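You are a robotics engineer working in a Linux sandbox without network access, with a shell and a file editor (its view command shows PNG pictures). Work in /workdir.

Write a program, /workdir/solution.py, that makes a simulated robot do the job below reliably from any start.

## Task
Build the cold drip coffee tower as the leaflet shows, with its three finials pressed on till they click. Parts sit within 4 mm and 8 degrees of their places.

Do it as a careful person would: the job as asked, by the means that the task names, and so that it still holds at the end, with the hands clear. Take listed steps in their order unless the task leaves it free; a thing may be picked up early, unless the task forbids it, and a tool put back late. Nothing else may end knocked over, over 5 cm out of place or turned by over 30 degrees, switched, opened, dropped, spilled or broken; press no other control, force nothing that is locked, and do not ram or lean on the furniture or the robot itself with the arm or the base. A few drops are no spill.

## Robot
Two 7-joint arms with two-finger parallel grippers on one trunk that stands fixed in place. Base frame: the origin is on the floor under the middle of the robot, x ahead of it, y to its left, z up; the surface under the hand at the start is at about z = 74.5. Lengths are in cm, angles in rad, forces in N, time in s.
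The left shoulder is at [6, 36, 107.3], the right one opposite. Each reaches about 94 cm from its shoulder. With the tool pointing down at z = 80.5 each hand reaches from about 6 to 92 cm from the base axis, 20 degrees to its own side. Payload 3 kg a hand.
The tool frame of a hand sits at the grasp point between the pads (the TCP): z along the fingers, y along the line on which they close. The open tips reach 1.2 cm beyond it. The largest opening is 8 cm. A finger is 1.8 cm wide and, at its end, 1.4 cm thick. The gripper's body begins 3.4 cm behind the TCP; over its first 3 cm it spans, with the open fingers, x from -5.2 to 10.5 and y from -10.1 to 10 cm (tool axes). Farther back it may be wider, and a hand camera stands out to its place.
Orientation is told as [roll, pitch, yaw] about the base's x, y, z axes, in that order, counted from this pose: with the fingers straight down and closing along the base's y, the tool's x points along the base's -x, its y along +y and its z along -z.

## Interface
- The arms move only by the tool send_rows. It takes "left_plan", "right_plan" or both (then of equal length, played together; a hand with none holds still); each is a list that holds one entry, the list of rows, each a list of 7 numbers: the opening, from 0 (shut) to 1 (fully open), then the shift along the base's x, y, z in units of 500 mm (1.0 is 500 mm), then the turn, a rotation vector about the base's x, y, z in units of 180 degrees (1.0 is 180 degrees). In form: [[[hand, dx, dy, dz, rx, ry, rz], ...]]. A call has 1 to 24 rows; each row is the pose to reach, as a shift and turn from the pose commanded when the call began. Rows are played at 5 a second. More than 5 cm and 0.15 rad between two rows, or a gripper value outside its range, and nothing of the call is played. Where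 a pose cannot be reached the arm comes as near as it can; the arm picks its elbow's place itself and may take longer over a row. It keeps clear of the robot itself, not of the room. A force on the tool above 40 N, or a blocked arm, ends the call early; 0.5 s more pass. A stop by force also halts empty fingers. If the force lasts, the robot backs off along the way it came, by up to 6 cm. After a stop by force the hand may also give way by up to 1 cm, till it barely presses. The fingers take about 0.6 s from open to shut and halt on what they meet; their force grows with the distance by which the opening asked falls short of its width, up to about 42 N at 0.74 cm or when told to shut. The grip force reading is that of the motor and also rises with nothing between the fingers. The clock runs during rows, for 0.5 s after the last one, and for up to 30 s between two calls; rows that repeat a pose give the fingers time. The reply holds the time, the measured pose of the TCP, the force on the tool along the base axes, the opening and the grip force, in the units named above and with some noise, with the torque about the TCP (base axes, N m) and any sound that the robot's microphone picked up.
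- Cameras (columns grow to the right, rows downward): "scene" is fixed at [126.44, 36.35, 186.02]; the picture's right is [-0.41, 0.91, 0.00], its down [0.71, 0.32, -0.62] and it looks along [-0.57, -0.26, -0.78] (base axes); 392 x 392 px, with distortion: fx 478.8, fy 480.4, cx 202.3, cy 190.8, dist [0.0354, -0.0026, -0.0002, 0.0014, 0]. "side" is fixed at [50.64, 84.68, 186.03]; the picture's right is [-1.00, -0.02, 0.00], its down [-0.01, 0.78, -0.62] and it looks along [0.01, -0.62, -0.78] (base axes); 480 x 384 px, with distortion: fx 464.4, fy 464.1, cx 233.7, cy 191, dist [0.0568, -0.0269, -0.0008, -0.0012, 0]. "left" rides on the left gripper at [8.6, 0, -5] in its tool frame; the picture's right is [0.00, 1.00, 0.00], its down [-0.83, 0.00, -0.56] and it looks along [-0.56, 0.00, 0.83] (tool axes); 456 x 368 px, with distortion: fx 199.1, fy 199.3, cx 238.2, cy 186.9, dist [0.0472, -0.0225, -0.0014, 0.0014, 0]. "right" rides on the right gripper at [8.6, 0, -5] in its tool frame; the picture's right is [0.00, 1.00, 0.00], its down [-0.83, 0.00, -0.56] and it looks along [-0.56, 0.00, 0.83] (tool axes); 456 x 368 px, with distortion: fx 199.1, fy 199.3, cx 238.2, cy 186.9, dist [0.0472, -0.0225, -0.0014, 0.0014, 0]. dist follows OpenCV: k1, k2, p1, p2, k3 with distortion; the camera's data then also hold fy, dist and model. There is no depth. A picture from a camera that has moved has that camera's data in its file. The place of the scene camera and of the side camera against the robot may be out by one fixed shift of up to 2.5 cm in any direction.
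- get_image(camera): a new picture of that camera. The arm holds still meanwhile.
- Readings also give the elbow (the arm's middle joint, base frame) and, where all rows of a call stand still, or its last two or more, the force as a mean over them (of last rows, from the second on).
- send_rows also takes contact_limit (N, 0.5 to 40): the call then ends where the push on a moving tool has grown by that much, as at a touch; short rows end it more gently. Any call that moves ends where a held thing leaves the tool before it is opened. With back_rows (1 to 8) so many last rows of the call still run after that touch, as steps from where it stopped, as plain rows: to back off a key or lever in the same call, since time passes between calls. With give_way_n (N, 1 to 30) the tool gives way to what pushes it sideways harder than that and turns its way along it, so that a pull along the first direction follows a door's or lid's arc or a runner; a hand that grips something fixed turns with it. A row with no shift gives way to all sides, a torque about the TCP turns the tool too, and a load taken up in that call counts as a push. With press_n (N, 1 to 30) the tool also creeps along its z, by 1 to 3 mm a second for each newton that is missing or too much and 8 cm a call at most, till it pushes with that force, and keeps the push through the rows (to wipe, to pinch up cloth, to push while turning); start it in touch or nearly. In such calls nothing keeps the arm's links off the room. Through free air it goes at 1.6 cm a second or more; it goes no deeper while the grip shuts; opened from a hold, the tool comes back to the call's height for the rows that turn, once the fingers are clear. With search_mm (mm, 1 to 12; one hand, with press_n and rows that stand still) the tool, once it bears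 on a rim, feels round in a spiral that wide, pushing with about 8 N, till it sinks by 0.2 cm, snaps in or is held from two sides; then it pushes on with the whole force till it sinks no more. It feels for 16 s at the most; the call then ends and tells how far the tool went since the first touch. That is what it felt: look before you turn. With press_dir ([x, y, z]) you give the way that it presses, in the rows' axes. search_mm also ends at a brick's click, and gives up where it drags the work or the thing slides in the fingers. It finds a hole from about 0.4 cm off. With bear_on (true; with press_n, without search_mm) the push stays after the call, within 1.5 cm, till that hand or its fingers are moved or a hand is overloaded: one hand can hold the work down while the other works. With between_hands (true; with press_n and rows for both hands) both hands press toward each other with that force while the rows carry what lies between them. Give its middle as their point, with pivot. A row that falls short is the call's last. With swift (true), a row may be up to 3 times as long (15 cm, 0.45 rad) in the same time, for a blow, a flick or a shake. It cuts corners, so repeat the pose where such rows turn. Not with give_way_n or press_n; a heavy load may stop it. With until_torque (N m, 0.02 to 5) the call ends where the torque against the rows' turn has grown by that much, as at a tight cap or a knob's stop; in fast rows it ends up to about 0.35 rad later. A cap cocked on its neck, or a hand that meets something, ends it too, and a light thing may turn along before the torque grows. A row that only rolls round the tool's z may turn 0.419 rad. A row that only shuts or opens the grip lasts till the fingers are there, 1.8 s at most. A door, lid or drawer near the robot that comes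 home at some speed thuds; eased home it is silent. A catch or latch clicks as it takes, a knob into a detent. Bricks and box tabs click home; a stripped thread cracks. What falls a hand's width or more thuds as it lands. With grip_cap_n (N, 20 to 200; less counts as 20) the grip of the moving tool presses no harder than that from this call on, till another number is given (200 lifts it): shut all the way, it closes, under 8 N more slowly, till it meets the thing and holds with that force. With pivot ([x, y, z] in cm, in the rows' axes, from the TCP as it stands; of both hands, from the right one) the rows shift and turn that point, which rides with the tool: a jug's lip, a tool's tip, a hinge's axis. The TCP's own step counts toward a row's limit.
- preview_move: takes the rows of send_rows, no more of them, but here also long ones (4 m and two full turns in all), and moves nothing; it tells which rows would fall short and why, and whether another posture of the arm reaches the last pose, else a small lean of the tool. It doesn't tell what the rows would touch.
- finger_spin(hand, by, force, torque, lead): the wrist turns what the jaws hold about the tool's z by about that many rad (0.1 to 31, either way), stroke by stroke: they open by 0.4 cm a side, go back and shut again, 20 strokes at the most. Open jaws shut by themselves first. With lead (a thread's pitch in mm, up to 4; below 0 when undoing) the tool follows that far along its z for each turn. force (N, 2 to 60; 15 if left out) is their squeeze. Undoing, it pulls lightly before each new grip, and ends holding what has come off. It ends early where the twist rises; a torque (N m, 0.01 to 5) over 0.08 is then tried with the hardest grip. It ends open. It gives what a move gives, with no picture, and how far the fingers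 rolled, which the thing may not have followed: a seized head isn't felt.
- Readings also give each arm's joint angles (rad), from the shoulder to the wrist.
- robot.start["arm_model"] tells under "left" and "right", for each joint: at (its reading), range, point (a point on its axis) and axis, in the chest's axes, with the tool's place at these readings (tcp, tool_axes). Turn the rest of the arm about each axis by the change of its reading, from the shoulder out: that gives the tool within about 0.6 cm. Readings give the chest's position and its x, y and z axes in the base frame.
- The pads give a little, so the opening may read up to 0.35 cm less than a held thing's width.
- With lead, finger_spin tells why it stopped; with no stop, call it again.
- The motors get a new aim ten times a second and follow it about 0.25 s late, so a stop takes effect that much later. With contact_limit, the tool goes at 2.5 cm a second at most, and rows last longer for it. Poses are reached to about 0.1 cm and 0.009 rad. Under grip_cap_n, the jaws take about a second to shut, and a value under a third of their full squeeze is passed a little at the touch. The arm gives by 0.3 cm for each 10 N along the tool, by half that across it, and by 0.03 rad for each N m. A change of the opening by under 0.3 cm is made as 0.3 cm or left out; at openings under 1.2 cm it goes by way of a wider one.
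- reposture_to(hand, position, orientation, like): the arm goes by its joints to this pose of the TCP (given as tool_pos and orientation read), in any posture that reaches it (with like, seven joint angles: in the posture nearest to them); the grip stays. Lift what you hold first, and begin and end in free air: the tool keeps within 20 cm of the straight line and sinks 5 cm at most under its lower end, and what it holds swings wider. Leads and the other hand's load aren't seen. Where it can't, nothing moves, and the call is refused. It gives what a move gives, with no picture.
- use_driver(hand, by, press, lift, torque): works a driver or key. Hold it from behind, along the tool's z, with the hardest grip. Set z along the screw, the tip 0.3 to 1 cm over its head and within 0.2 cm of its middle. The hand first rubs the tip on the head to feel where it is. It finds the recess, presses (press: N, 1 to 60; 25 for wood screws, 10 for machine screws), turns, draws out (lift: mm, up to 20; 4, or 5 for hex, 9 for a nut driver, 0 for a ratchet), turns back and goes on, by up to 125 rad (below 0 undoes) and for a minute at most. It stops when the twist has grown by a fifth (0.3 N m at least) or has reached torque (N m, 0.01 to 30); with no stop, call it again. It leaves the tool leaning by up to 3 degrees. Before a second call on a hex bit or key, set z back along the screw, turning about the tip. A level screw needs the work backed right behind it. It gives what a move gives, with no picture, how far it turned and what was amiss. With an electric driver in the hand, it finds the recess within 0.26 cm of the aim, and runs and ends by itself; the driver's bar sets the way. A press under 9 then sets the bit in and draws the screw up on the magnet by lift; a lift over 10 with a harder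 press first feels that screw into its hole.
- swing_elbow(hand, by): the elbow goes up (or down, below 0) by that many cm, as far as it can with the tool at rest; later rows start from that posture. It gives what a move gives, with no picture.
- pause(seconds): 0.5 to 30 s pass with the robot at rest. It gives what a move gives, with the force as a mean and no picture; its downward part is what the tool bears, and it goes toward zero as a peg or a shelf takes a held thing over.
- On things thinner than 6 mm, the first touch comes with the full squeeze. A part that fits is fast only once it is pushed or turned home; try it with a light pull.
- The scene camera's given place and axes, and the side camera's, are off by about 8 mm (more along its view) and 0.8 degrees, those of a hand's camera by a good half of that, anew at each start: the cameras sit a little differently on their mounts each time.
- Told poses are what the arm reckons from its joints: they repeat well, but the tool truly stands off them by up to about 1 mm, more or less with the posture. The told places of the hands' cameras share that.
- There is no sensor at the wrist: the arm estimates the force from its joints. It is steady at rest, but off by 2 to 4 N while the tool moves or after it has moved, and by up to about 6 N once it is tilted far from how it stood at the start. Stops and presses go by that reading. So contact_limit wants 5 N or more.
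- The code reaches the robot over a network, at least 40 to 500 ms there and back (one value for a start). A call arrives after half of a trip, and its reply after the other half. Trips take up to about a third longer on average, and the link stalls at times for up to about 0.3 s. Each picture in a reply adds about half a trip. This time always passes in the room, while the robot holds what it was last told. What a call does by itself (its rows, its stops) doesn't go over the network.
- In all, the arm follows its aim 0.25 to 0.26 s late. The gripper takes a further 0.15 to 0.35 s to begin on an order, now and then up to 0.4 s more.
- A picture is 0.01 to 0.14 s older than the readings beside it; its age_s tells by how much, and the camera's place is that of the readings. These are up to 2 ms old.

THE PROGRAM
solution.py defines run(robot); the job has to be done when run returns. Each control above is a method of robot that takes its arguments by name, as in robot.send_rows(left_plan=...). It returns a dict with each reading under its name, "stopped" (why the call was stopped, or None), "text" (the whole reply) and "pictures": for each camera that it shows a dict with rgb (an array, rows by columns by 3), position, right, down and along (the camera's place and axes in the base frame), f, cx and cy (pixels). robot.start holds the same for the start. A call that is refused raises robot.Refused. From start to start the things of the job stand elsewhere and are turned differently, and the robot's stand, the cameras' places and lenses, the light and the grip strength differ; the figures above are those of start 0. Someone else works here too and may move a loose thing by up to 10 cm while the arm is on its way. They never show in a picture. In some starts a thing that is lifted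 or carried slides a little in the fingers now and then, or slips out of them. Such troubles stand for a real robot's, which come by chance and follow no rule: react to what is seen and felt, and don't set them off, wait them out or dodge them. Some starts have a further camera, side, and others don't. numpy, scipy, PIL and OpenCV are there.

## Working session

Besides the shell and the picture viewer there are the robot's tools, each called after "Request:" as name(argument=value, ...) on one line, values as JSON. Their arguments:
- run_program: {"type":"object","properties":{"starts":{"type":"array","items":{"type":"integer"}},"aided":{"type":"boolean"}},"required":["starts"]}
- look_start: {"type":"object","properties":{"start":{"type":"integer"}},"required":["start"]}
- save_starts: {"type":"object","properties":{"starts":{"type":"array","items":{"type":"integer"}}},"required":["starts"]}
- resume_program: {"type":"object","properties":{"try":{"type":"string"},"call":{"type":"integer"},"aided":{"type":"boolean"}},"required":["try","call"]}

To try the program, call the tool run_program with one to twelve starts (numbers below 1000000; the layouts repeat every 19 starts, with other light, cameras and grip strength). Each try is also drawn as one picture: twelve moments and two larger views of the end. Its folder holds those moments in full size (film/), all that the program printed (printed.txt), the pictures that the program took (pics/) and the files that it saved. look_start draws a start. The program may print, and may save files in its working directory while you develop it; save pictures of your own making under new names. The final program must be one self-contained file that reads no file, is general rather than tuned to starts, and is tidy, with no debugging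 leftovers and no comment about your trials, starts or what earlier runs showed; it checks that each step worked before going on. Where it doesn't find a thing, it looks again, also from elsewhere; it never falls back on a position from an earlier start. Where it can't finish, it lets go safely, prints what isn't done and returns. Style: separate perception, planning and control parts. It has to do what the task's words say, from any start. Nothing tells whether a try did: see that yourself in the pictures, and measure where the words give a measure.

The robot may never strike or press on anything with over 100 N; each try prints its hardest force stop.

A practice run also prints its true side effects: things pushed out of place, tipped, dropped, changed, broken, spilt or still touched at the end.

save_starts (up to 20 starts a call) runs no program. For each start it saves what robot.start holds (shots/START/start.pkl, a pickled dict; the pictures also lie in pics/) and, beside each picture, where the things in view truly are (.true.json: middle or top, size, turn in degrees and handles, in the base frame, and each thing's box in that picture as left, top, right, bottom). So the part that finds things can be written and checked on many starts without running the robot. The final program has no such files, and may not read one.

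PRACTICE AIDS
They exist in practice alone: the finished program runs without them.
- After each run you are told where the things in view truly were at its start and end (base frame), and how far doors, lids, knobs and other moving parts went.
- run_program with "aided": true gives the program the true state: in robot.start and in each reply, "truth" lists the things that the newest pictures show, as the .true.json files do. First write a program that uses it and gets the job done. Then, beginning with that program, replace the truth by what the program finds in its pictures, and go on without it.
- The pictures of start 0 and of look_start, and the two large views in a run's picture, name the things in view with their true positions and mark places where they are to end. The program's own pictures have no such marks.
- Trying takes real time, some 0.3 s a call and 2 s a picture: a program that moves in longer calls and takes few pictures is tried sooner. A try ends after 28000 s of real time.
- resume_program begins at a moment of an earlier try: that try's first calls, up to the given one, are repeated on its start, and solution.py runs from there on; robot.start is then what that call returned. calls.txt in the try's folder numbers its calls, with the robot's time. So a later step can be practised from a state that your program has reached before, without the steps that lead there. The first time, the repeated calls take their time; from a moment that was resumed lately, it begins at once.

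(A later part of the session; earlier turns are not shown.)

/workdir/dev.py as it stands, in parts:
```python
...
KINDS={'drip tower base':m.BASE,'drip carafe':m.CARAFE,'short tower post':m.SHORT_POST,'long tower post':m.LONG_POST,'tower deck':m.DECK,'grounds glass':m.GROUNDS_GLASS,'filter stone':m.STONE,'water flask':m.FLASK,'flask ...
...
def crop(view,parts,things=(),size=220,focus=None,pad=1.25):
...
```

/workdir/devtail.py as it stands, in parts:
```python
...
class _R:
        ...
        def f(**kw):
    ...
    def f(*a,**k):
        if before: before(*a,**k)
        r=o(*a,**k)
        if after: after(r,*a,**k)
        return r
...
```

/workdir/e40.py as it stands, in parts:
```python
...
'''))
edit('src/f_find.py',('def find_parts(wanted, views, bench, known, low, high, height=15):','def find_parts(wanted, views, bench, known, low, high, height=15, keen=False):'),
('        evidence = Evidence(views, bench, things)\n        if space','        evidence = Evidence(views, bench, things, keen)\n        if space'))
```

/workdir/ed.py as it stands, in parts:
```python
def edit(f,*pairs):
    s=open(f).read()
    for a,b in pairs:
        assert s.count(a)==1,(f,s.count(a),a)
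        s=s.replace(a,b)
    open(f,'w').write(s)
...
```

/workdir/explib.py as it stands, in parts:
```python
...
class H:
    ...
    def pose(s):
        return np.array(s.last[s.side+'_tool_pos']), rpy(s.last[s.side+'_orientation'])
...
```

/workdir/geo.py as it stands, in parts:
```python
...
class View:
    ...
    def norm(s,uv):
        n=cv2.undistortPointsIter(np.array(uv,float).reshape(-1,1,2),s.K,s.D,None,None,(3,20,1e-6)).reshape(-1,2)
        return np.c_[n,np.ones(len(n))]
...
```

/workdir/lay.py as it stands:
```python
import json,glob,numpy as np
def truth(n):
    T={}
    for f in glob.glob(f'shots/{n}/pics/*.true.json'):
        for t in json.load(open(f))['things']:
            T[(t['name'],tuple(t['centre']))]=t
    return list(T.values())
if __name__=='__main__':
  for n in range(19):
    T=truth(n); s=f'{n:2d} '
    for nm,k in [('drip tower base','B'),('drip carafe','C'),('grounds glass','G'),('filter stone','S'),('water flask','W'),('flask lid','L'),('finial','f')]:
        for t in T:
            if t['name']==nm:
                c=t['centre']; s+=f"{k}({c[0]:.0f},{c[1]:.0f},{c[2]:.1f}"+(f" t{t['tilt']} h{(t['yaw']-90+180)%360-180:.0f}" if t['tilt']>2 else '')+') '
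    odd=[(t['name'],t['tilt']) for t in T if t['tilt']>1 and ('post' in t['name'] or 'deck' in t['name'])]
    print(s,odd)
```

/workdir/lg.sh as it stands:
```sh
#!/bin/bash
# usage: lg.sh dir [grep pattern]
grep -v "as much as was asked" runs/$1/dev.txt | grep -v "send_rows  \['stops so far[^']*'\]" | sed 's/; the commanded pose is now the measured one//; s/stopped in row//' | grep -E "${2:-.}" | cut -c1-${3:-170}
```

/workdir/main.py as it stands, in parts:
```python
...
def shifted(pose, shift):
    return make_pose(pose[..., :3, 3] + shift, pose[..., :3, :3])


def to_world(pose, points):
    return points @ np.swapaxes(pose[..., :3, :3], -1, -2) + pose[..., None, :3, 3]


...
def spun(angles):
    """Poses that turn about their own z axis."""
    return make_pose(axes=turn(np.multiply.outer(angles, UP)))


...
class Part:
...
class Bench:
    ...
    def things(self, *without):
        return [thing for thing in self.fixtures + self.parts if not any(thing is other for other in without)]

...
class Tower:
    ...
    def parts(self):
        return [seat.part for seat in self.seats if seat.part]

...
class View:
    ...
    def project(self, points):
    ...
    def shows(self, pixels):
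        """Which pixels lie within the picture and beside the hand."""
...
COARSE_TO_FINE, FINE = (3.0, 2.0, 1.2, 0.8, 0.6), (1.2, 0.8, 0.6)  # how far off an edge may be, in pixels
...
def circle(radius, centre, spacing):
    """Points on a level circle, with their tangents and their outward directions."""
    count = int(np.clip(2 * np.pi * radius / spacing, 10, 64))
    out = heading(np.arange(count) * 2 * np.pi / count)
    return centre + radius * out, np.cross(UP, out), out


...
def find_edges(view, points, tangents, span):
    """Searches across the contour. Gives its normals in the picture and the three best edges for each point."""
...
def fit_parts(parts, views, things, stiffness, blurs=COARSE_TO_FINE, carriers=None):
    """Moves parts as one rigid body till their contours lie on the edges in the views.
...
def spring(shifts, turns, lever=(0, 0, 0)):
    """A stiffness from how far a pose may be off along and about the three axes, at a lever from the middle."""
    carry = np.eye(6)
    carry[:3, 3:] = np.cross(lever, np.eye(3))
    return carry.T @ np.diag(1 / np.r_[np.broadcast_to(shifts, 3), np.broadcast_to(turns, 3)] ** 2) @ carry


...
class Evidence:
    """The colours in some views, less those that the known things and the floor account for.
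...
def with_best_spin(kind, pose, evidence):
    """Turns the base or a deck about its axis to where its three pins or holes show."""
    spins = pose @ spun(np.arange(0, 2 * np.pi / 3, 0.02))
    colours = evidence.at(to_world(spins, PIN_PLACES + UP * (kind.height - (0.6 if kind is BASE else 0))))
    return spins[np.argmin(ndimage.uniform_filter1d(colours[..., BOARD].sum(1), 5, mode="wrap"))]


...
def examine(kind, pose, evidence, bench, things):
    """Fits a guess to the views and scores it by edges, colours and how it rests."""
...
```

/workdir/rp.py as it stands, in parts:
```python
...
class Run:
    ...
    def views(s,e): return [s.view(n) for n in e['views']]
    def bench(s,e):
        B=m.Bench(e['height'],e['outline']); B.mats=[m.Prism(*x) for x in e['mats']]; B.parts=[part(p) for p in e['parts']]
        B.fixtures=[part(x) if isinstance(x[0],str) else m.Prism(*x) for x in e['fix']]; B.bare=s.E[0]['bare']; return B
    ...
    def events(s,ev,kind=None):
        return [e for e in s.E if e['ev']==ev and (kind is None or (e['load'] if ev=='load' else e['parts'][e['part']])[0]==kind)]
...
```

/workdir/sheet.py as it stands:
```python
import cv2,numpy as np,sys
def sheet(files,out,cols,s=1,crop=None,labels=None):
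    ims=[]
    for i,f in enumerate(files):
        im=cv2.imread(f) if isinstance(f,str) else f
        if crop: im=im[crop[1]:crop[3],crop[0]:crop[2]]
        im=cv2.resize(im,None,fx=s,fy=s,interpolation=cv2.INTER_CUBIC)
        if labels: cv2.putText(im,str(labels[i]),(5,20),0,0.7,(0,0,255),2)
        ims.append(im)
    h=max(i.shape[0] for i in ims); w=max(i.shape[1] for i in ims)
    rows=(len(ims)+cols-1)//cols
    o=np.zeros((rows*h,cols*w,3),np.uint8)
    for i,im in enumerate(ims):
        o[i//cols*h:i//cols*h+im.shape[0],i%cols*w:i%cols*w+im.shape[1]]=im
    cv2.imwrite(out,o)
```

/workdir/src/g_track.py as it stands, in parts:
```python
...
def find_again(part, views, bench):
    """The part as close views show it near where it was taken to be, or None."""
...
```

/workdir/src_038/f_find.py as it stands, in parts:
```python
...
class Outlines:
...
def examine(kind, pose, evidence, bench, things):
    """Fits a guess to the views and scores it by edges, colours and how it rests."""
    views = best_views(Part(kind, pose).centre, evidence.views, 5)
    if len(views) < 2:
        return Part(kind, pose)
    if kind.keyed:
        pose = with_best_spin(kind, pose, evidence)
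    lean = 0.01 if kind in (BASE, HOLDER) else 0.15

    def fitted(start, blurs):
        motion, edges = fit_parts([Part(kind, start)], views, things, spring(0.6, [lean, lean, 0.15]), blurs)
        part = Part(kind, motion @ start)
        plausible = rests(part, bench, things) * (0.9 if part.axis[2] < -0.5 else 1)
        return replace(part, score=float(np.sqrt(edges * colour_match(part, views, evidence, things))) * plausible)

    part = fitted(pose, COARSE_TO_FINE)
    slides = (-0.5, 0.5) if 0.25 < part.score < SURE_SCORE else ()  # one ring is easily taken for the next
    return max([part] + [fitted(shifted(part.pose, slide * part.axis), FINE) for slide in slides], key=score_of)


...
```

Request:
run_program(starts=[88,89,90,91], aided=true)

```text
start 88: the program ran to its end; ended at 1199 s after 715 calls; force stops 0; side effects: none; picture: runs/043_start88/film.png
truly, at the start (base frame, cm): drip tower base middle [42.3, -4.4, 76.3], turned -179.0 degrees; drip carafe middle [50.7, 16.3, 79.3], turned 58.0 degrees; short tower post middle [57.2, 22.3, 81.8], turned -91.0 degrees; long tower post middle [57.8, -22.3, 82.4], turned -85.0 degrees; short tower post middle [57.1, 17.8, 81.8], turned -91.0 degrees; long tower post middle [58.2, -26.8, 82.4], turned -85.0 degrees; short tower post middle [57.0, 13.3, 81.8], turned -91.0 degrees; long tower post middle [58.6, -31.2, 82.4], turned -85.0 degrees; tower deck middle [40.8, 29.8, 77.1], turned -91.0 degrees; tower deck middle [42.9, -40.0, 77.1], turned -85.0 degrees; grounds glass middle [60.4, 36.7, 79.9], turned -47.0 degrees; filter stone middle [40.4, 16.8, 79.1], turned 32.0 degrees; water flask middle [60.2, -49.3, 80.4], turned -103.0 degrees; flask lid middle [49.6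, -25.6, 77.0], turned -85.0 degrees; finial middle [30.7, -23.5, 75.5], turned 101.0 degrees; finial middle [39.8, -28.5, 76.5], turned -85.0 degrees
truly, at the end (base frame, cm): drip tower base middle [42.3, -4.3, 76.3], turned -178.0 degrees; drip carafe middle [42.3, -4.3, 80.5], turned 44.0 degrees; short tower post middle [42.4, -10.5, 83.0], turned -116.0 degrees; long tower post middle [36.8, -1.3, 94.9], turned -78.0 degrees; short tower post middle [36.8, -1.4, 83.0], turned -52.0 degrees; long tower post middle [42.4, -10.5, 94.9], turned -84.0 degrees; short tower post middle [47.5, -1.1, 83.0], turned -149.0 degrees; long tower post middle [47.6, -1.1, 94.9], turned -98.0 degrees; tower deck middle [42.2, -4.3, 100.6], turned 62.0 degrees; tower deck middle [42.3, -4.3, 87.6], turned -58.0 degrees; grounds glass middle [42.3, -4.3, 89.8], turned -52.0 degrees; filter stone middle [42.2, -4.3, 92.0], turned 31.0 degrees; water flask middle [42.3, -4.3, 102.9], turned -98.0 degrees; flask lid middle [42.3, -4.2, 109.5], turned -86.0 degrees; finial middle [42.4, -10.5, 102.1], turned -4.0 degrees; finial middle [36.8, -1.3, 102.1], turned -67.0 degrees
The tower is built.

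start 89: the program ran to its end; ended at 1453 s after 880 calls; force stops 0; side effects: none; picture: runs/043_start89/film.png
truly, at the start (base frame, cm): drip tower base middle [60.7, 8.8, 76.3], turned -103.0 degrees; drip carafe middle [67.1, 24.8, 79.3], turned -110.0 degrees; short tower post middle [75.4, 36.8, 81.8], turned -81.0 degrees; long tower post middle [73.0, -8.0, 82.4], turned -90.0 degrees; short tower post middle [76.1, 32.4, 81.8], turned -81.0 degrees; long tower post middle [73.0, -12.5, 82.4], turned -90.0 degrees; short tower post middle [76.9, 28.0, 81.8], turned -81.0 degrees; long tower post middle [73.0, -17.0, 82.4], turned -90.0 degrees; tower deck middle [58.0, 41.3, 77.1], turned -81.0 degrees; tower deck middle [56.5, -24.2, 77.1], turned -90.0 degrees; grounds glass middle [85.3, 46.4, 77.3], turned -80.0 degrees; filter stone middle [56.2, 27.1, 79.1], turned -81.0 degrees; water flask middle [75.3, -34.3, 80.4], turned -114.0 degrees; flask lid middle [64.5, -10.5, 77.0], turned -90.0 degrees; finial middle [57.0, -8.0, 76.5], turned -90.0 degrees; finial middle [54.5, -12.5, 76.5], turned -90.0 degrees
truly, at the end (base frame, cm): drip tower base middle [60.7, 8.8, 76.3], turned -103.0 degrees; drip carafe middle [60.8, 8.8, 80.5], turned -128.0 degrees; short tower post middle [66.7, 7.4, 83.0], turned -57.0 degrees; long tower post middle [56.5, 4.3, 94.9], turned -115.0 degrees; short tower post middle [56.4, 4.2, 83.0], turned -137.0 degrees; long tower post middle [66.7, 7.4, 94.9], turned -112.0 degrees; short tower post middle [58.8, 14.7, 83.0], turned -72.0 degrees; long tower post middle [58.8, 14.7, 94.9], turned -42.0 degrees; tower deck middle [60.7, 8.7, 87.6], turned -103.0 degrees; tower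 deck middle [60.7, 8.8, 100.6], turned -103.0 degrees; grounds glass middle [60.8, 8.7, 89.8], turned 41.0 degrees; filter stone middle [60.8, 8.7, 92.0], turned -80.0 degrees; water flask middle [60.7, 8.9, 102.9], turned -118.0 degrees; flask lid middle [60.6, 8.9, 109.5], turned -85.0 degrees; finial middle [56.4, 4.3, 102.1], turned -90.0 degrees; finial middle [58.8, 14.7, 102.1], turned -91.0 degrees
Trying again: a short post is no longer in its place
Trying again: a long post is no longer in its place
The tower is built.

start 90: the program ran to its end; ended at 1164 s after 809 calls; force stops 0; side effects: none; picture: runs/043_start90/film.png
truly, at the start (base frame, cm): drip tower base middle [43.7, 2.7, 76.3], turned 178.0 degrees; drip carafe middle [49.5, 26.8, 79.3], turned -95.0 degrees; short tower post middle [61.6, 32.2, 81.8], turned -95.0 degrees; long tower post middle [58.0, -13.0, 82.4], turned -90.0 degrees; short tower post middle [61.1, 27.7, 81.8], turned -95.0 degrees; long tower post middle [58.0, -17.5, 82.4], turned -90.0 degrees; short tower post middle [60.7, 23.2, 81.8], turned -95.0 degrees; long tower post middle [58.0, -22.0, 82.4], turned -90.0 degrees; tower deck middle [45.8, 40.9, 77.1], turned -95.0 degrees; tower deck middle [41.5, -29.2, 77.1], turned -90.0 degrees; grounds glass middle [61.1, 43.3, 80.1], turned -95.0 degrees; filter stone middle [40.8, 24.3, 79.1], turned 76.0 degrees; water flask middle [71.1, -28.4, 77.5], turned 107.0 degrees; flask lid middle [49.5, -15.5, 77.0], turned -90.0 degrees; finial middle [53.5, -9.4, 75.5], turned 44.0 degrees; finial middle [42.4, -18.0, 76.5], turned 110.0 degrees
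truly, at the end (base frame, cm): drip tower base middle [44.0, 3.0, 76.3], turned 175.0 degrees; drip carafe middle [44.1, 3.0, 80.5], turned -106.0 degrees; short tower post middle [43.4, -3.2, 83.0], turned -131.0 degrees; long tower post middle [43.4, -3.2, 94.9], turned -86.0 degrees; short tower post middle [49.6, 5.6, 83.0], turned -132.0 degrees; long tower post middle [49.6, 5.6, 94.9], turned -87.0 degrees; short tower post middle [38.9, 6.5, 83.0], turned -95.0 degrees; long tower post middle [38.9, 6.5, 94.9], turned -101.0 degrees; tower deck middle [44.0, 3.0, 100.6], turned -65.0 degrees; tower deck middle [44.0, 3.0, 87.6], turned 55.0 degrees; grounds glass middle [44.0, 3.0, 89.8], turned -108.0 degrees; filter stone middle [44.1, 3.0, 92.0], turned 70.0 degrees; water flask middle [44.1, 3.1, 102.9], turned 125.0 degrees; flask lid middle [44.2, 3.1, 109.5], turned -94.0 degrees; finial middle [38.9, 6.5, 102.1], turned 28.0 degrees; finial middle [49.6, 5.7, 102.1], turned 110.0 degrees
Trying again: the deck slipped out of the right hand
The tower is built.

start 91: the program ran to its end; ended at 1565 s after 889 calls; force stops 0; side effects: none; picture: runs/043_start91/film.png
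truly, at the start (base frame, cm): drip tower base middle [52.6, 9.2, 76.3], turned -103.0 degrees; drip carafe middle [56.4, 29.7, 79.3], turned 67.0 degrees; short tower post middle [65.2, 35.0, 81.8], turned -95.0 degrees; long tower post middle [63.0, -8.0, 82.4], turned -90.0 degrees; short tower post middle [64.8, 30.5, 81.8], turned -95.0 degrees; long tower post middle [63.0, -12.5, 82.4], turned -90.0 degrees; short tower post middle [64.4, 26.0, 81.8], turned -95.0 degrees; long tower post middle [63.0, -17.0, 82.4], turned -90.0 degrees; tower deck middle [49.4, 43.5, 77.1], turned -95.0 degrees; tower deck middle [46.5, -24.2, 77.1], turned -90.0 degrees; grounds glass middle [60.9, 55.3, 77.7], turned 154.0 degrees; filter stone middle [40.0, 29.9, 79.1], turned 146.0 degrees; water flask middle [63.3, -35.4, 80.4], turned 16.0 degrees; flask lid middle [54.5, -10.5, 77.0], turned -90.0 degrees; finial middle [58.5, -3.1, 75.5], turned -10.0 degrees; finial middle [44.4, -14.1, 76.5], turned -93.0 degrees
truly, at the end (base frame, cm): drip tower base middle [52.6, 9.2, 76.3], turned -103.0 degrees; drip carafe middle [52.6, 9.4, 80.5], turned 61.0 degrees; short tower post middle [58.6, 7.9, 83.0], turned -69.0 degrees; long tower post middle [58.6, 7.9, 94.9], turned -89.0 degrees; short tower post middle [48.4, 4.7, 83.0], turned -141.0 degrees; long tower post middle [48.4, 4.7, 94.9], turned -108.0 degrees; short tower post middle [50.7, 15.2, 83.0], turned -98.0 degrees; long tower post middle [50.7, 15.1, 95.0], turned -50.0 degrees; tower deck middle [52.6, 9.2, 87.6], turned -102.0 degrees; tower deck middle [52.6, 9.2, 100.6], turned 137.0 degrees; grounds glass middle [52.7, 9.2, 89.8], turned 96.0 degrees; filter stone middle [52.7, 9.2,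 92.0], turned 147.0 degrees; water flask middle [52.7, 9.3, 102.9], turned 19.0 degrees; flask lid middle [52.6, 9.3, 109.5], turned -84.0 degrees; finial middle [48.4, 4.7, 102.1], turned -131.0 degrees; finial middle [50.7, 15.1, 102.1], turned -94.0 degrees
Trying again: a long post is no longer in its place
Trying again: the deck does not go in
The tower is built.
```

```bash
cd /workdir; for s in 88 89 90 91; do echo == $s; ./lg.sh 043_start$s "LEAN|FAKE|AMISS|INSEAT|MISHAP|PUTBY|BLOCKER|search_" 200; done
```

```text
== 88
381s c219 p63 LEAN short post 0.2044483013768429 [-0.98 -0.19  0.  ] [42.35 -9.36 83.84] [-0.04  0.19  0.98]
386s c222 p64 FAKE [42.35 -9.36 83.84] err[-0.05  1.14  0.84] t11.2/0 s0.00
692s c401 p114 LEAN long post 0.2834649473441064 [-1.    0.09  0.  ] [42.54 -8.56 95.39] [0.02 0.27 0.96]
695s c404 p115 FAKE [42.54 -8.56 95.39] err[0.14 1.94 0.49] t16.0/0 s0.00
861s c503 p142 PUTBY finial [ 46.06 -56.01  75.49] [-0.71 -0.7   0.01]
== 89
239s c154 p46 LEAN short post 0.17582568667110865 [-0.21  0.98  0.  ] [59.93 15.01 83.78] [0.17 0.04 0.98]
243s c157 p47 FAKE [59.93 15.01 83.78] err[0.03 0.11 0.08] t10.0/10 s0.00
392s c249 p74 AMISS [58.94 14.76 83.1 ] err[-0.96 -0.14 -0.6 ] t0.0/10 s0.00
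413s c259 p76 PUTBY deck [57.04 59.94 75.64] [ 0. -0.  1.]
413s c259 p76 MISHAP a short post is no longer in its place
424s c268 p79 INSEAT short post 3 [59.83 15.04 83.25] err[-0.07  0.14 -0.45] t10.0/10 s0.56
424s c268 p79 BLOCKER short post None
582s c367 p107 PUTBY grounds glass [57.   60.   77.41] [ 1.  0. -0.]
776s c476 p137 LEAN long post 0.21044142354338363 [0.77 0.64 0.  ] [57.29  3.15 95.47] [ 0.13 -0.16  0.98]
779s c479 p138 FAKE [57.29  3.15 95.47] err[-0.01 -0.25  0.07] t11.8/10 s0.00
945s c570 p164 AMISS [56.42  4.17 94.91] err[-0.88  0.67 -0.49] t0.0/10 s0.00
969s c581 p166 PUTBY deck [ 59.   -41.96  75.55] [-0.  0.  1.]
969s c581 p166 MISHAP a long post is no longer in its place
980s c590 p169 INSEAT long post 3 [57.21  3.44 95.39] err[-0.09 -0.06 -0.01] t10.3/10 s0.69
980s c590 p169 BLOCKER long post None
== 90
187s c125 p37 PUTBY finial [ 66.   -47.02  75.5 ] [-0.01  0.    1.  ]
328s c224 p66 LEAN short post 0.22436488246748712 [0.53 0.85 0.  ] [50.17  4.95 83.84] [ 0.18 -0.11  0.98]
332s c227 p67 FAKE [50.17  4.95 83.84] err[ 0.57 -0.65  0.74] t12.2/0 s0.00
431s c300 p88 MISHAP the deck slipped out of the right hand
448s c316 p92 search_near deck ['[45.77 40.87 77.11] err[-0.03 -0.03  0.01] t0.7/0 s0.61 dyaw-0.3', '[ 41.58 -29.25  77.07] err[ 0.08  0.05 -0.03] t0.1/0 s0.81 dyaw-0.4']
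448s c316 p92 BLOCKER deck None
760s c527 p152 LEAN long post 0.28976571906788817 [-1.   -0.02  0.  ] [38.86  8.52 95.42] [0.   0.28 0.96]
763s c530 p153 FAKE [38.86  8.52 95.42] err[-0.04  2.02  0.52] t16.2/0 s0.00
1038s c730 p206 PUTBY flask [ 66.02 -47.03  77.47] [ 1. -0. -0.]
== 91
214s c120 p34 PUTBY finial [ 40.96 -41.04  75.44] [ 0.71 -0.71 -0.  ]
372s c221 p63 LEAN short post 0.31369024411869995 [ 0.97 -0.26  0.  ] [47.98  2.87 83.56] [-0.08 -0.29  0.95]
375s c224 p64 FAKE [47.98  2.87 83.56] err[-0.32 -1.83  0.46] t17.4/0 s0.00
752s c460 p134 LEAN long post 0.29657048132675606 [-0.12 -0.99  0.  ] [48.52 15.44 95.36] [-0.27  0.03  0.96]
756s c463 p135 FAKE [48.52 15.44 95.36] err[-0.88  0.04 -0.04] t15.8/11 s0.00
796s c487 p142 AMISS [50.63 15.23 94.87] err[ 1.23 -0.17 -0.53] t0.0/11 s0.00
820s c497 p144 PUTBY deck [ 79.1  -27.05  75.4 ] [-0.01  0.    1.  ]
820s c497 p144 MISHAP a long post is no longer in its place
836s c508 p147 INSEAT long post 3 [49.53 15.47 95.38] err[ 0.13  0.07 -0.02] t11.3/11 s0.65
836s c508 p147 BLOCKER long post None
1108s c621 p174 MISHAP the deck does not go in
1133s c633 p177 PUTBY deck [ 79.03 -27.03  74.83] [0. 0. 1.]
1133s c633 p177 BLOCKER deck None
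```

```bash
cd /workdir && ./lg.sh 043_start91 . 190 | awk '{t=$1+0} t>=790 && t<=1230' | grep -v "guide ok" | head -100
```

```text
796s c487 p142   load [-0.08 -0.02  0.01] [0.25 0.12 0.25] s0.57
796s c487 p142   tower True 0.58 ['[50.63 15.23 94.87] err[ 1.23 -0.17 -0.53] t0.0/11 s0.00']
796s c487 p142 AMISS [50.63 15.23 94.87] err[ 1.23 -0.17 -0.53] t0.0/11 s0.00
809s c491 p143   load [ 0.01 -0.02 -0.01] [-0.11  0.02 -0.03] s0.58
812s c493 p144   load [ 0.01 -0.    0.01] [0.21 0.02 0.12] s0.60
814s c494 p144   over [ 79.03 -27.05  76.69] err[ 0.03  0.05 -0.11] t0.0/0 s0.60 dyaw0.1 lean 0
817s c495 p144   left -0.08
820s c497 p144 PUTBY deck [ 79.1  -27.05  75.4 ] [-0.01  0.    1.  ]
820s c497 p144 MISHAP a long post is no longer in its place
836s c508 p147 INSEAT long post 3 [49.53 15.47 95.38] err[ 0.13  0.07 -0.02] t11.3/11 s0.65
836s c508 p147 BLOCKER long post None
849s c517 p150 inspect long post 3 [49.54 15.45 95.5 ] err[0.14 0.05 0.1 ] t11.4/11 s0.65 moved 0.1
853s c520 p151   confirm [49.53 15.45 95.5 ] err[0.13 0.05 0.1 ] t11.4/11 s0.65
853s c520 p151 PICK long post left c2.0 seat lean 11 slant 0
857s c522 p152   confirm [49.51 15.45 95.49] err[0.11 0.05 0.09] t11.4/11 s0.65
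862s c524 p152   gap 1.91 q [ 0.33 -0.28  0.13  2.52 -0.02  0.71 -0.8 ]
878s c534 p155   load [0. 0. 0.] [ 0.  0. -0.] s0.71
878s c534 p155   tower True 0.65 ['[50.82 15.16 83.1 ] err[0.12 0.06 0.  ] t0.0/1 s0.58']
881s c536 p156   load [0. 0. 0.] [ 0.  0. -0.] s0.72
881s c536 p156   tower True 0.66 ['[50.84 15.16 83.11] err[0.14 0.06 0.01] t0.0/1 s0.58']
882s c537 p156   over [50.86 15.17 97.16] err[0.16 0.07 0.16] t0.0/0 s0.72 lean 0
886s c538 p156   left 0.05
896s c544 p158 SEATED long post [50.81 15.16 95.  ] err[0.11 0.06 0.  ] t0.0/0 s0.67 cpu 97
908s c552 p160 inspect deck 2 [ 79.09 -27.09  74.83] err[-0.01  0.11 -0.07] t0.0/0 s0.66 dyaw37.0 moved 0.6
911s c555 p161   confirm [ 79.08 -27.09  74.84] err[-0.02  0.11 -0.06] t0.0/0 s0.66 dyaw37.1
911s c555 p161 PICK deck right c6.1 seat lean 0 slant 0
914s c557 p162   confirm [ 79.07 -27.08  74.85] err[-0.03  0.12 -0.05] t0.0/0 s0.66 dyaw37.1
919s c559 p162   gap 5.71 q [-0.02  1.13  0.19  0.99 -0.2   1.03 -1.01]
940s c570 p165   load [-0.06 -0.02  0.01] [-0.33  0.03  0.59] s0.43
940s c570 p165   tower True 0.63 ['[50.6  15.18 94.85] err[-0.1   0.08 -0.15] t0.0/0 s0.67']
943s c572 p166   load [-0.01  0.01  0.01] [-0.04 -0.16  0.39] s0.41
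943s c572 p166   tower True 0.64 ['[50.6  15.18 94.87] err[-0.1   0.08 -0.13] t0.0/0 s0.67']
945s c573 p166   over [ 52.48   9.3  102.88] err[-0.12  0.1  -0.12] t0.0/0 s0.41 dyaw37.5 lean 0
947s c574 p166   left 1.69
965s c575 p166     send_rows  ['the right tool went since the first touch: [-0.12, 0.05, 0.01]'] [53.92, 4.76, 103.26] [0.4, 0.6, 7.0] 5.71
966s c576 p166   over [ 52.36   9.32 102.21] err[-0.24  0.12 -0.79] t0.0/0 s0.41 dyaw37.5 lean 0
967s c577 p166   left 1.69
985s c578 p166     send_rows  ['the right tool went since the first touch: [-0.1, 0.01, 0.0]'] [53.76, 4.76, 103.25] [-0.6, -1.6, 4.2] 5.71
986s c579 p166   over [ 52.26   9.37 102.19] err[-0.34  0.17 -0.81] t0.0/0 s0.41 dyaw37.7 lean 0
987s c580 p166   left 1.67
1000s c590 p169   load [ 0.01 -0.01 -0.03] [-0.18  0.11 -0.52] s0.42
1000s c590 p169   tower True 0.63 ['[50.63 15.23 94.89] err[-0.07  0.13 -0.01] t0.0/0 s0.67']
1002s c592 p170   load [-0.01  0.01  0.01] [ 0.02 -0.2   0.72] s0.43
1002s c592 p170   tower True 0.63 ['[50.63 15.24 94.86] err[-0.07  0.14 -0.04] t0.0/0 s0.67']
1005s c593 p170   over [ 52.47   9.35 102.93] err[-0.13  0.15 -0.07] t0.0/0 s0.43 dyaw37.2 lean 1
1007s c594 p170   left 1.72
1024s c595 p170     send_rows  ['the right tool went since the first touch: [-0.03, 0.02, 0.0]'] [53.97, 4.78, 103.25] [0.6, 0.3, 9.1] 5.71
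1025s c596 p170   over [ 52.43   9.38 102.25] err[-0.17  0.18 -0.75] t0.0/0 s0.43 dyaw37.1 lean 0
1027s c597 p170   left 1.72
1044s c598 p170     send_rows  ['the right tool went since the first touch: [-0.12, 0.04, 0.01]'] [53.84, 4.81, 103.29] [0.1, -0.4, 6.6] 5.71
1045s c599 p170   over [ 52.3    9.39 102.26] err[-0.3   0.19 -0.74] t0.0/0 s0.43 dyaw37.2 lean 1
1047s c600 p170   left 1.75
1059s c610 p173   load [ 0.   -0.01 -0.03] [-0.17 -0.07 -0.45] s0.43
1059s c610 p173   tower True 0.62 ['[50.64 15.21 94.87] err[-0.06  0.11 -0.03] t0.0/0 s0.67']
1062s c612 p174   load [-0.    0.01  0.01] [ 0.03 -0.13  0.95] s0.44
1062s c612 p174   tower True 0.62 ['[50.64 15.21 94.89] err[-0.06  0.11 -0.01] t0.0/0 s0.67']
1064s c613 p174   over [ 52.49   9.34 102.96] err[-0.11  0.14 -0.14] t0.0/0 s0.44 dyaw37.1 lean 1
1066s c614 p174   left 1.71
1084s c615 p174     send_rows  ['the right tool went since the first touch: [-0.11, 0.08, 0.01]'] [53.9, 4.83, 103.25] [-0.2, -1.3, 7.3] 5.71
1085s c616 p174   over [ 52.27   9.4  102.27] err[-0.33  0.2  -0.83] t0.0/0 s0.44 dyaw37.3 lean 1
1086s c617 p174   left 1.69
1104s c618 p174     send_rows  ['the right tool went since the first touch: [-0.07, 0.1, 0.01]'] [53.8, 4.92, 103.24] [1.3, -0.4, 8.6] 5.71
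1105s c619 p174   over [ 52.16   9.46 102.26] err[-0.44  0.26 -0.84] t0.0/0 s0.44 dyaw37.5 lean 1
1106s c620 p174   left 1.69
1108s c621 p174 MISHAP the deck does not go in
1110s c623 p175   load [ 0.   -0.01 -0.03] [-0.16  0.15  0.04] s0.46
1110s c623 p175 PUTBACK False
1122s c627 p176   load [ 0.01 -0.03 -0.02] [-0.11  0.17  0.21] s0.42
1125s c629 p177   load [-0.   -0.01  0.01] [ 0.05 -0.03 -0.71] s0.39
1127s c630 p177   over [ 79.01 -27.01  76.06] err[-0.09  0.09 -0.14] t0.0/0 s0.39 dyaw36.0 lean 1
1130s c631 p177   left -0.07
1133s c633 p177 PUTBY deck [ 79.03 -27.03  74.83] [0. 0. 1.]
1133s c633 p177 BLOCKER deck None
1138s c639 p179 inspect deck 2 [ 79.   -27.06  74.82] err[-0.    0.14 -0.08] t0.0/0 s0.73 dyaw-0.3 moved 0.0
1141s c642 p180   confirm [ 79.01 -27.07  74.83] err[ 0.01  0.13 -0.07] t0.0/0 s0.73 dyaw-0.3
1141s c642 p180 PICK deck right c6.8 seat lean 0 slant 0
1144s c644 p181   confirm [ 79.01 -27.07  74.84] err[ 0.01  0.13 -0.06] t0.0/0 s0.73 dyaw-0.2
1149s c646 p181   gap 5.74 q [ 0.07  0.91 -0.01  1.4   0.01  0.84  0.16]
1168s c656 p184   load [-0.07 -0.1   0.  ] [0.04 0.09 0.42] s0.61
1168s c656 p184   tower True 0.64 ['[50.63 15.25 94.9 ] err[-0.07  0.15 -0.  ] t0.0/0 s0.67']
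1171s c658 p185   load [-0.   -0.    0.01] [-0.02 -0.05 -0.09] s0.59
1171s c658 p185   tower True 0.64 ['[50.63 15.25 94.88] err[-0.07  0.15 -0.02] t0.0/0 s0.67']
1171s c658 p185   over [ 52.49   9.31 102.94] err[-0.11  0.11 -0.06] t0.0/0 s0.59 dyaw0.5 lean 0
1175s c659 p185   left -0.01
1182s c665 p187 SEATED deck [ 52.54   9.37 100.54] err[-0.06  0.17 -0.06] t0.0/0 s0.63 dyaw0.3 cpu 108
1195s c674 p190 inspect finial 3 [ 41.03 -40.9   75.37] err[ 0.03  0.1  -0.13] t90.0/88 s0.62 moved 0.2
1213s c679 p191   confirm [ 41.01 -40.93  75.42] err[ 0.01  0.07 -0.08] t90.0/88 s0.62
1213s c679 p191 inspect finial 4 [ 41.   -40.93  75.42] err[ 0.    0.07 -0.08] t90.0/88 s0.57 moved 0.0
1213s c679 p191 PICK finial right c9.4 seat lean 15 slant 75
1216s c681 p192   confirm [ 40.97 -40.96  75.44] err[-0.03  0.04 -0.06] t90.0/88 s0.62
1223s c684 p192   gap 1.86 q [-0.29  0.16  0.09  2.67  0.26  0.53 -2.78]
```

```bash
cd /workdir && cat dev.py | head -60; python - <<'E'
from rp import *
R=Run('043_start91'); E=R.events('inspect','DECK')
ims=[]
for e in E[-2:]:
    B=R.bench(e); V=R.views(e); p=B.parts[e['part']]; f=m.find_again(p,V,B)
    print(e['views'],f.score)
    for v in V: ims.append(crop(v,[f],[],420,pad=1.2))
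cv2.imwrite('v/seq.png',np.hstack(ims))
E
```

```text
import main as m,pickle,numpy as np,os,cv2
from lay import truth
np.set_printoptions(precision=2,suppress=True,linewidth=170)
STARTS=(1,2,3,5,6,8,9,10,14,15,16,18)
def survey(n,tags=('survey',)):
    L=pickle.load(open(f'/workdir/runs/009_start{n}/log.pkl','rb')); out={}
    f=f'/workdir/cache/m{n}.pkl'; os.makedirs('/workdir/cache',exist_ok=True)
    if not os.path.exists(f):
        pickle.dump({s:m.calibrate([m.View(l['pic']) for l in L if l['side']==s and l['tag']=='survey'],74.5) for s in('left','right')},open(f,'wb'))
    M=pickle.load(open(f,'rb'))
    return {s:[m.View(l['pic'],M[s][0]) for l in L if l['side']==s and l['tag'] in tags] for s in M}
KINDS={'drip tower base':m.BASE,'drip carafe':m.CARAFE,'short tower post':m.SHORT_POST,'long tower post':m.LONG_POST,'tower deck':m.DECK,'grounds glass':m.GROUNDS_GLASS,'filter stone':m.STONE,'water flask':m.FLASK,'flask lid':m.LID,'finial':m.FINIAL}
def tpart(t):
    k=KINDS[t['name']];y=np.radians(t['yaw']);tl=np.radians(t['tilt'])
    R=m.turn(m.UP*y)@m.turn(m.EX*tl)@m.turn(m.UP*np.pi/2)
    return m.Part(k,m.make_pose(np.array(t['centre'])-R@k.middle,R))
def tparts(T): return [tpart(t) for t in (T['things'] if isinstance(T,dict) else T) if t['name'] in KINDS]
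def crop(view,parts,things=(),size=220,focus=None,pad=1.25):
    p=focus or parts[0]; c=view.project(p.centre[None])[0]; r=max(14,p.reach*pad*view.focal[0]/((p.centre-view.eye)@view.pose[:3,2]))
    s=size/(2*r); A=np.array([[s,0,size/2-s*c[0]],[0,s,size/2-s*c[1]]])
    im=cv2.warpAffine(np.ascontiguousarray(view.rgb[...,::-1]),A,(size,size),flags=cv2.INTER_CUBIC)
    for q in parts:
        pts,_=m.visible_contour([q],np.eye(4),view,[t for t in things if t is not q])
        for u in view.project(pts) if len(pts) else []:
            u=A@[*u,1]; cv2.circle(im,(int(u[0]*16),int(u[1]*16)),10,(255,0,255) if q is p else (255,255,0),-1,cv2.LINE_AA,4)
    return im
def facing(V,p,n):
    o=[v for v in V if v.shows(v.project(p.centre[None]))[0]]
    return sorted(o,key=lambda v:np.linalg.norm(v.eye-p.centre))[:n]
from sheet import sheet

PAL=np.array([[60,90,130],[120,200,200],[160,0,160],[255,0,0],[0,128,255],[0,255,255],[255,255,0],[255,255,255]],'f')
def paint(c): return np.clip(c.astype('f')@PAL/(255 if c.dtype==np.uint8 else 1),0,255).astype('u1')
def report(B,P):
    s=''
    for k in list(m.CONTENTS)+[m.HOLDER]:
        F=[p for p in B.parts+B.fixtures if getattr(p,'kind',0) is k];s+=k.name[:2]+k.name[-1]+':'
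        for p in F:
            d=min([np.linalg.norm(p.centre-q.centre) for q in P if q.kind is k]+[99]);tl=np.degrees(np.arccos(p.axis[2]))
            s+=f'{p.score*100:.0f}'+(f'/{d:.1f}' if .25<d<3 or (d>3 and k not in(m.FINIAL,m.HOLDER)) else '')+(f'/t{tl:.0f}' if tl>5 else '')+' '
        if len(F)<m.CONTENTS.get(k,2): s+='MISSING '
    return s
def dbg(C):
    o=[]
    for p in sorted(C,key=lambda p:-p.score):
        if sum(q.kind is p.kind and np.linalg.norm(q.centre-p.centre)<3 for q in o)<1 and sum(q.kind is p.kind for q in o)<5:o.append(p)
    print(' '.join(f'{p.kind.name[:4]}({p.centre[0]:.0f},{p.centre[1]:.0f},{p.centre[2]:.0f} t{np.degrees(np.arccos(p.axis[2])):.0f}){p.score*100:.0f}' for p in o))
[158, 159] 0.6553025208726752
[177, 178] 0.728052271462687
```

View /workdir/v/seq.png

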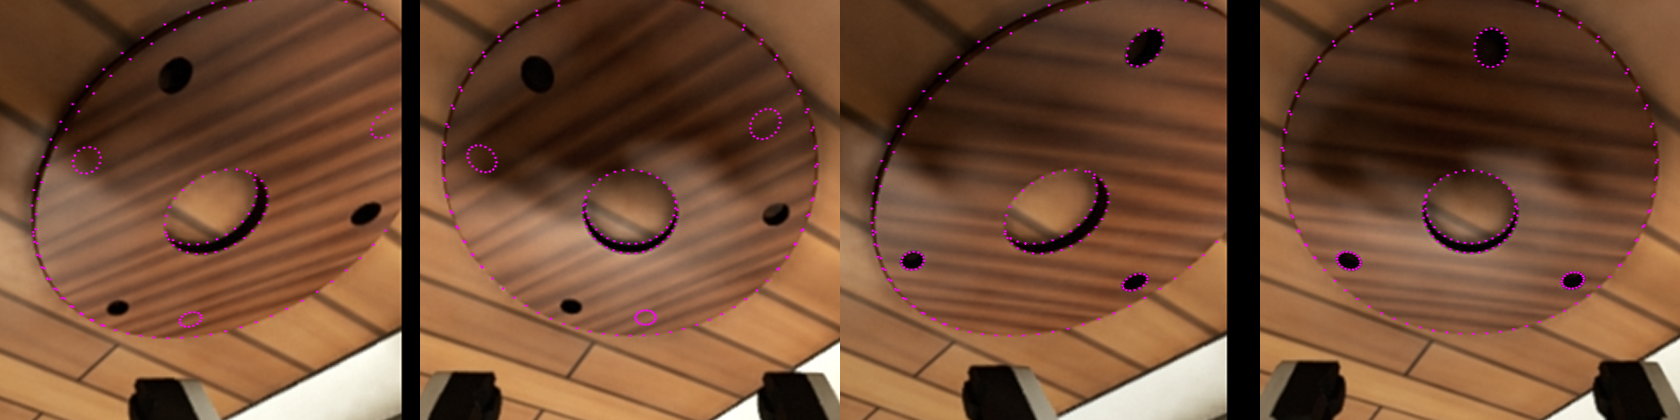

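```bash
cd /workdir && cat > t91.py <<'E'
from rp import *
import sys,collections
rng=np.random.default_rng(0); C=collections.Counter()
def ring_spin(kind,pose,views,things):
    spins=pose@m.spun(np.arange(0,2*np.pi/3,0.025))
    pts,tan=map(np.concatenate,zip(*[m.circle(r,np.array([x,y,h]),0.3)[:2] for r,h,x,y in kind.rings]))
    P=m.to_world(spins,pts).reshape(-1,3); Tn=(tan@np.swapaxes(spins[:,:3,:3],1,2)).reshape(-1,3); tot=np.zeros(len(P))
    for v in views:
        sh=v.shows(v.project(P))
        if sh.any():
            _,off,st=m.find_edges(v,P[sh],Tn[sh],1)
            st=st/(1-st+1e-9)*0.36; st=st/(st+2.0)
            tot[sh]+=(st*np.exp(-0.5*(off/1.0)**2)).max(1)
    s=tot.reshape(len(spins),-1).mean(1)
    return spins[np.argmax(s)]
for d in sys.argv[1:]:
    try: R=Run(os.path.basename(d))
    except Exception: continue
    for e in R.events('inspect','DECK'):
        B=R.bench(e); V=R.views(e); p=B.parts[e['part']]; th=B.things(p); ev=m.Evidence(V,B,th)
        T=[t for t in V[-1].truth if t['name']=='tower deck']
        if not T: continue
        t=min(T,key=lambda t:np.linalg.norm(p.centre-t['centre']))
        if t['tilt']>3 or np.linalg.norm(p.centre-t['centre'])>1.5: continue
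        dy=lambda pose:abs((np.degrees(np.arctan2(pose[1,0],pose[0,0]))-t['yaw']-90+60)%120-60)
        for k in range(5):
            start=m.shifted(p.pose,rng.normal(size=3)*0.35*(k>0))
            a=m.examine(m.DECK,start,ev,B,th)
            if np.linalg.norm(a.centre-t['centre'])>0.35: C['off']+=1; continue
            b=m.with_best_spin(m.DECK,a.pose,ev); c=ring_spin(m.DECK,a.pose,V,th)
            C['n']+=1; C['first']+=dy(a.pose)>3; C['second']+=dy(b)>4; C['ring']+=dy(c)>4
            if dy(b)>4 or dy(c)>4: print(d,e['views'],k,t['centre'],round(dy(a.pose)),round(dy(b)),round(dy(c)))
print(dict(C))
E
(timeout 560 python t91.py runs/043* runs/03[0235]* & timeout 560 python t91.py runs/02[3479]* & wait)
```

```text
{}
{'n': 376, 'first': np.int64(38), 'second': np.int64(0), 'ring': np.int64(0), 'off': 64}
```

```bash
cd /workdir && cat > e70.py <<'E'
from ed import edit
edit('src/f_find.py',
('''    if kind.keyed:
        pose = with_best_spin(kind, pose, evidence)
    lean =''','''    lean ='''),
('''    part = fitted(pose, COARSE_TO_FINE)
''','''    if kind.keyed:  # its turn shows only once its place is right
        pose = with_best_spin(kind, fitted(with_best_spin(kind, pose, evidence), COARSE_TO_FINE).pose, evidence)
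    part = fitted(pose, COARSE_TO_FINE)
'''))
E
python e70.py; python mk.py; cat > t92.py <<'E'
from rp import *
import sys,collections
rng=np.random.default_rng(0); C=collections.Counter()
for d in sys.argv[1:]:
    try: R=Run(os.path.basename(d))
    except Exception: continue
    for e in R.events('inspect','DECK')+R.events('inspect','BASE'):
        B=R.bench(e); V=R.views(e); p=B.parts[e['part']]
        T=[t for t in V[-1].truth if KINDS.get(t['name']) is p.kind]
        if not T: continue
        t=min(T,key=lambda t:np.linalg.norm(p.centre-t['centre']))
        if t['tilt']>3 or np.linalg.norm(p.centre-t['centre'])>1.5: continue
        dy=lambda pose:abs((np.degrees(np.arctan2(pose[1,0],pose[0,0]))-t['yaw']-90+60)%120-60)
        pose0=p.pose
        for k in range(3):
            p.pose=m.shifted(pose0,rng.normal(size=3)*0.35*(k>0))
            a=m.find_again(p,V,B); C[p.kind.name]+=1
            if a is None or np.linalg.norm(a.centre-t['centre'])>0.35 or dy(a.pose)>2: print(d,p.kind.name,e['views'],k,p.centre-t['centre'],a and (a.centre-t['centre'],round(dy(a.pose)),round(a.score,2)))
print(dict(C))
E
(timeout 560 python t92.py runs/043* runs/03[02]* & timeout 560 python t92.py runs/03[35]* & wait)
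```

```text
runs/033_start75 deck [169, 170] 1 [-0.66  0.04 -0.35] (array([-0.41,  0.29, -0.13]), 7, 0.38)
runs/033_start78 deck [66, 67] 2 [-0.67  0.04  0.21] (array([-0.22, -0.05, -0.07]), 2, 0.5)
runs/033_start79 deck [152, 153] 1 [-0.11  0.74 -0.03] (array([-0.09,  0.51,  0.12]), 6, 0.41)
runs/033_start79 base [18, 19, 20] 0 [ 0.03 -0.13  0.01] (array([ 0.03, -0.03, -0.37]), 0, 0.69)
runs/033_start79 base [18, 19, 20] 1 [ 0.32 -0.36  0.07] (array([ 0.03, -0.03, -0.36]), 0, 0.69)
runs/033_start79 base [18, 19, 20] 2 [-0.27  0.69 -0.24] (array([ 0.03, -0.03, -0.37]), 0, 0.7)
runs/033_start82 deck [70, 71] 2 [-1.3   0.02 -0.12] (array([ 0.54,  0.03, -0.37]), 0, 0.41)
runs/035_start83 deck [162, 163] 2 [-1.19  0.6  -0.1 ] (array([ 0.  , -0.82, -0.  ]), 1, 0.41)
runs/035_start87 deck [176, 177] 1 [ 0.84  0.57 -0.61] (array([ 1.25, -0.87, -0.01]), 13, 0.35)
{'deck': 135, 'base': 39}
runs/043_start88 deck [125, 126] 1 [-0.68 -0.03 -0.42] (array([0.11, 0.12, 0.03]), 25, 0.47)
runs/043_start91 deck [177, 178] 1 [-0.79  0.6   0.05] (array([-0.01,  0.14, -0.07]), 45, 0.62)
{'deck': 129, 'base': 48}
```

```bash
cd /workdir && ./lg.sh 033_start79 "survey|inspect base|tower" | head -8; python - <<'E'
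from rp import *
R=Run('033_start79'); e=R.events('inspect','BASE')[0]
B=R.bench(e); V=R.views(e); p=B.parts[e['part']]; th=B.things(p); ev=m.Evidence(V,B,th)
print(B.height,p.pose[:3,3])
pose=p.pose
for k in range(4):
    mo,s=m.fit_parts([m.Part(m.BASE,pose)],V,th,m.spring(0.6,[.01,.01,.15])); pose=mo@pose; print(pose[:3,3],s)
ims=[crop(v,[m.Part(m.BASE,pose)],[],500,pad=1.2) for v in V]
cv2.imwrite('v/seq.png',np.hstack(ims))
print([ (v.side,v.eye) for v in V]); print([l['mount'][:3,3] for l in (R.V[17],R.V[18])])
E
```

```text
77s c60 p18 survey 74.5 [('deck', 0.8), ('deck', 0.73), ('base', 0.69), ('long ', 0.69), ('long ', 0.68), ('short', 0.67), ('short', 0.65), ('long ', 0.63), ('short', 0.6
106s c69 p21 inspect base 3 [58.93 -1.23 75.94] err[ 0.03 -0.03 -0.36] t0.0/0 s0.69 dyaw0.1 moved 0.4
253s c160 p45   tower True 0.66 ['[58.98 -1.43 76.39] err[ 0.08 -0.23  0.09] t0.0/0 s0.69 dyaw0.1']
255s c162 p46   tower True 0.64 ['[58.97 -1.42 76.41] err[ 0.07 -0.22  0.11] t0.0/0 s0.69 dyaw0.2']
313s c204 p56   tower True 0.64 ['[58.99 -1.42 76.41] err[ 0.09 -0.22  0.11] t0.0/0 s0.69 dyaw0.1']
315s c206 p57   tower True 0.65 ['[58.99 -1.42 76.42] err[ 0.09 -0.22  0.12] t0.0/0 s0.69 dyaw0.1']
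376s c247 p67   tower True 0.62 ['[58.92 -1.4  76.44] err[ 0.02 -0.2   0.14] t0.0/0 s0.69 dyaw0.4']
378s c249 p68   tower True 0.62 ['[58.92 -1.41 76.44] err[ 0.02 -0.21  0.14] t0.0/0 s0.69 dyaw0.4']
74.5 [58.93 -1.34 74.46]
[58.93 -1.23 74.08] 0.7343414004570763
[58.93 -1.23 74.08] 0.7346790659715146
[58.93 -1.23 74.08] 0.7341215514848799
[58.93 -1.23 74.08] 0.7346592192926027
[('right', array([49.9 , -1.8 , 92.87])), ('right', array([54.71,  2.35, 90.93])), ('right', array([50.26, -7.  , 92.17]))]
[array([0., 0., 0.]), array([-0.56, -0.04, -1.25])]
```

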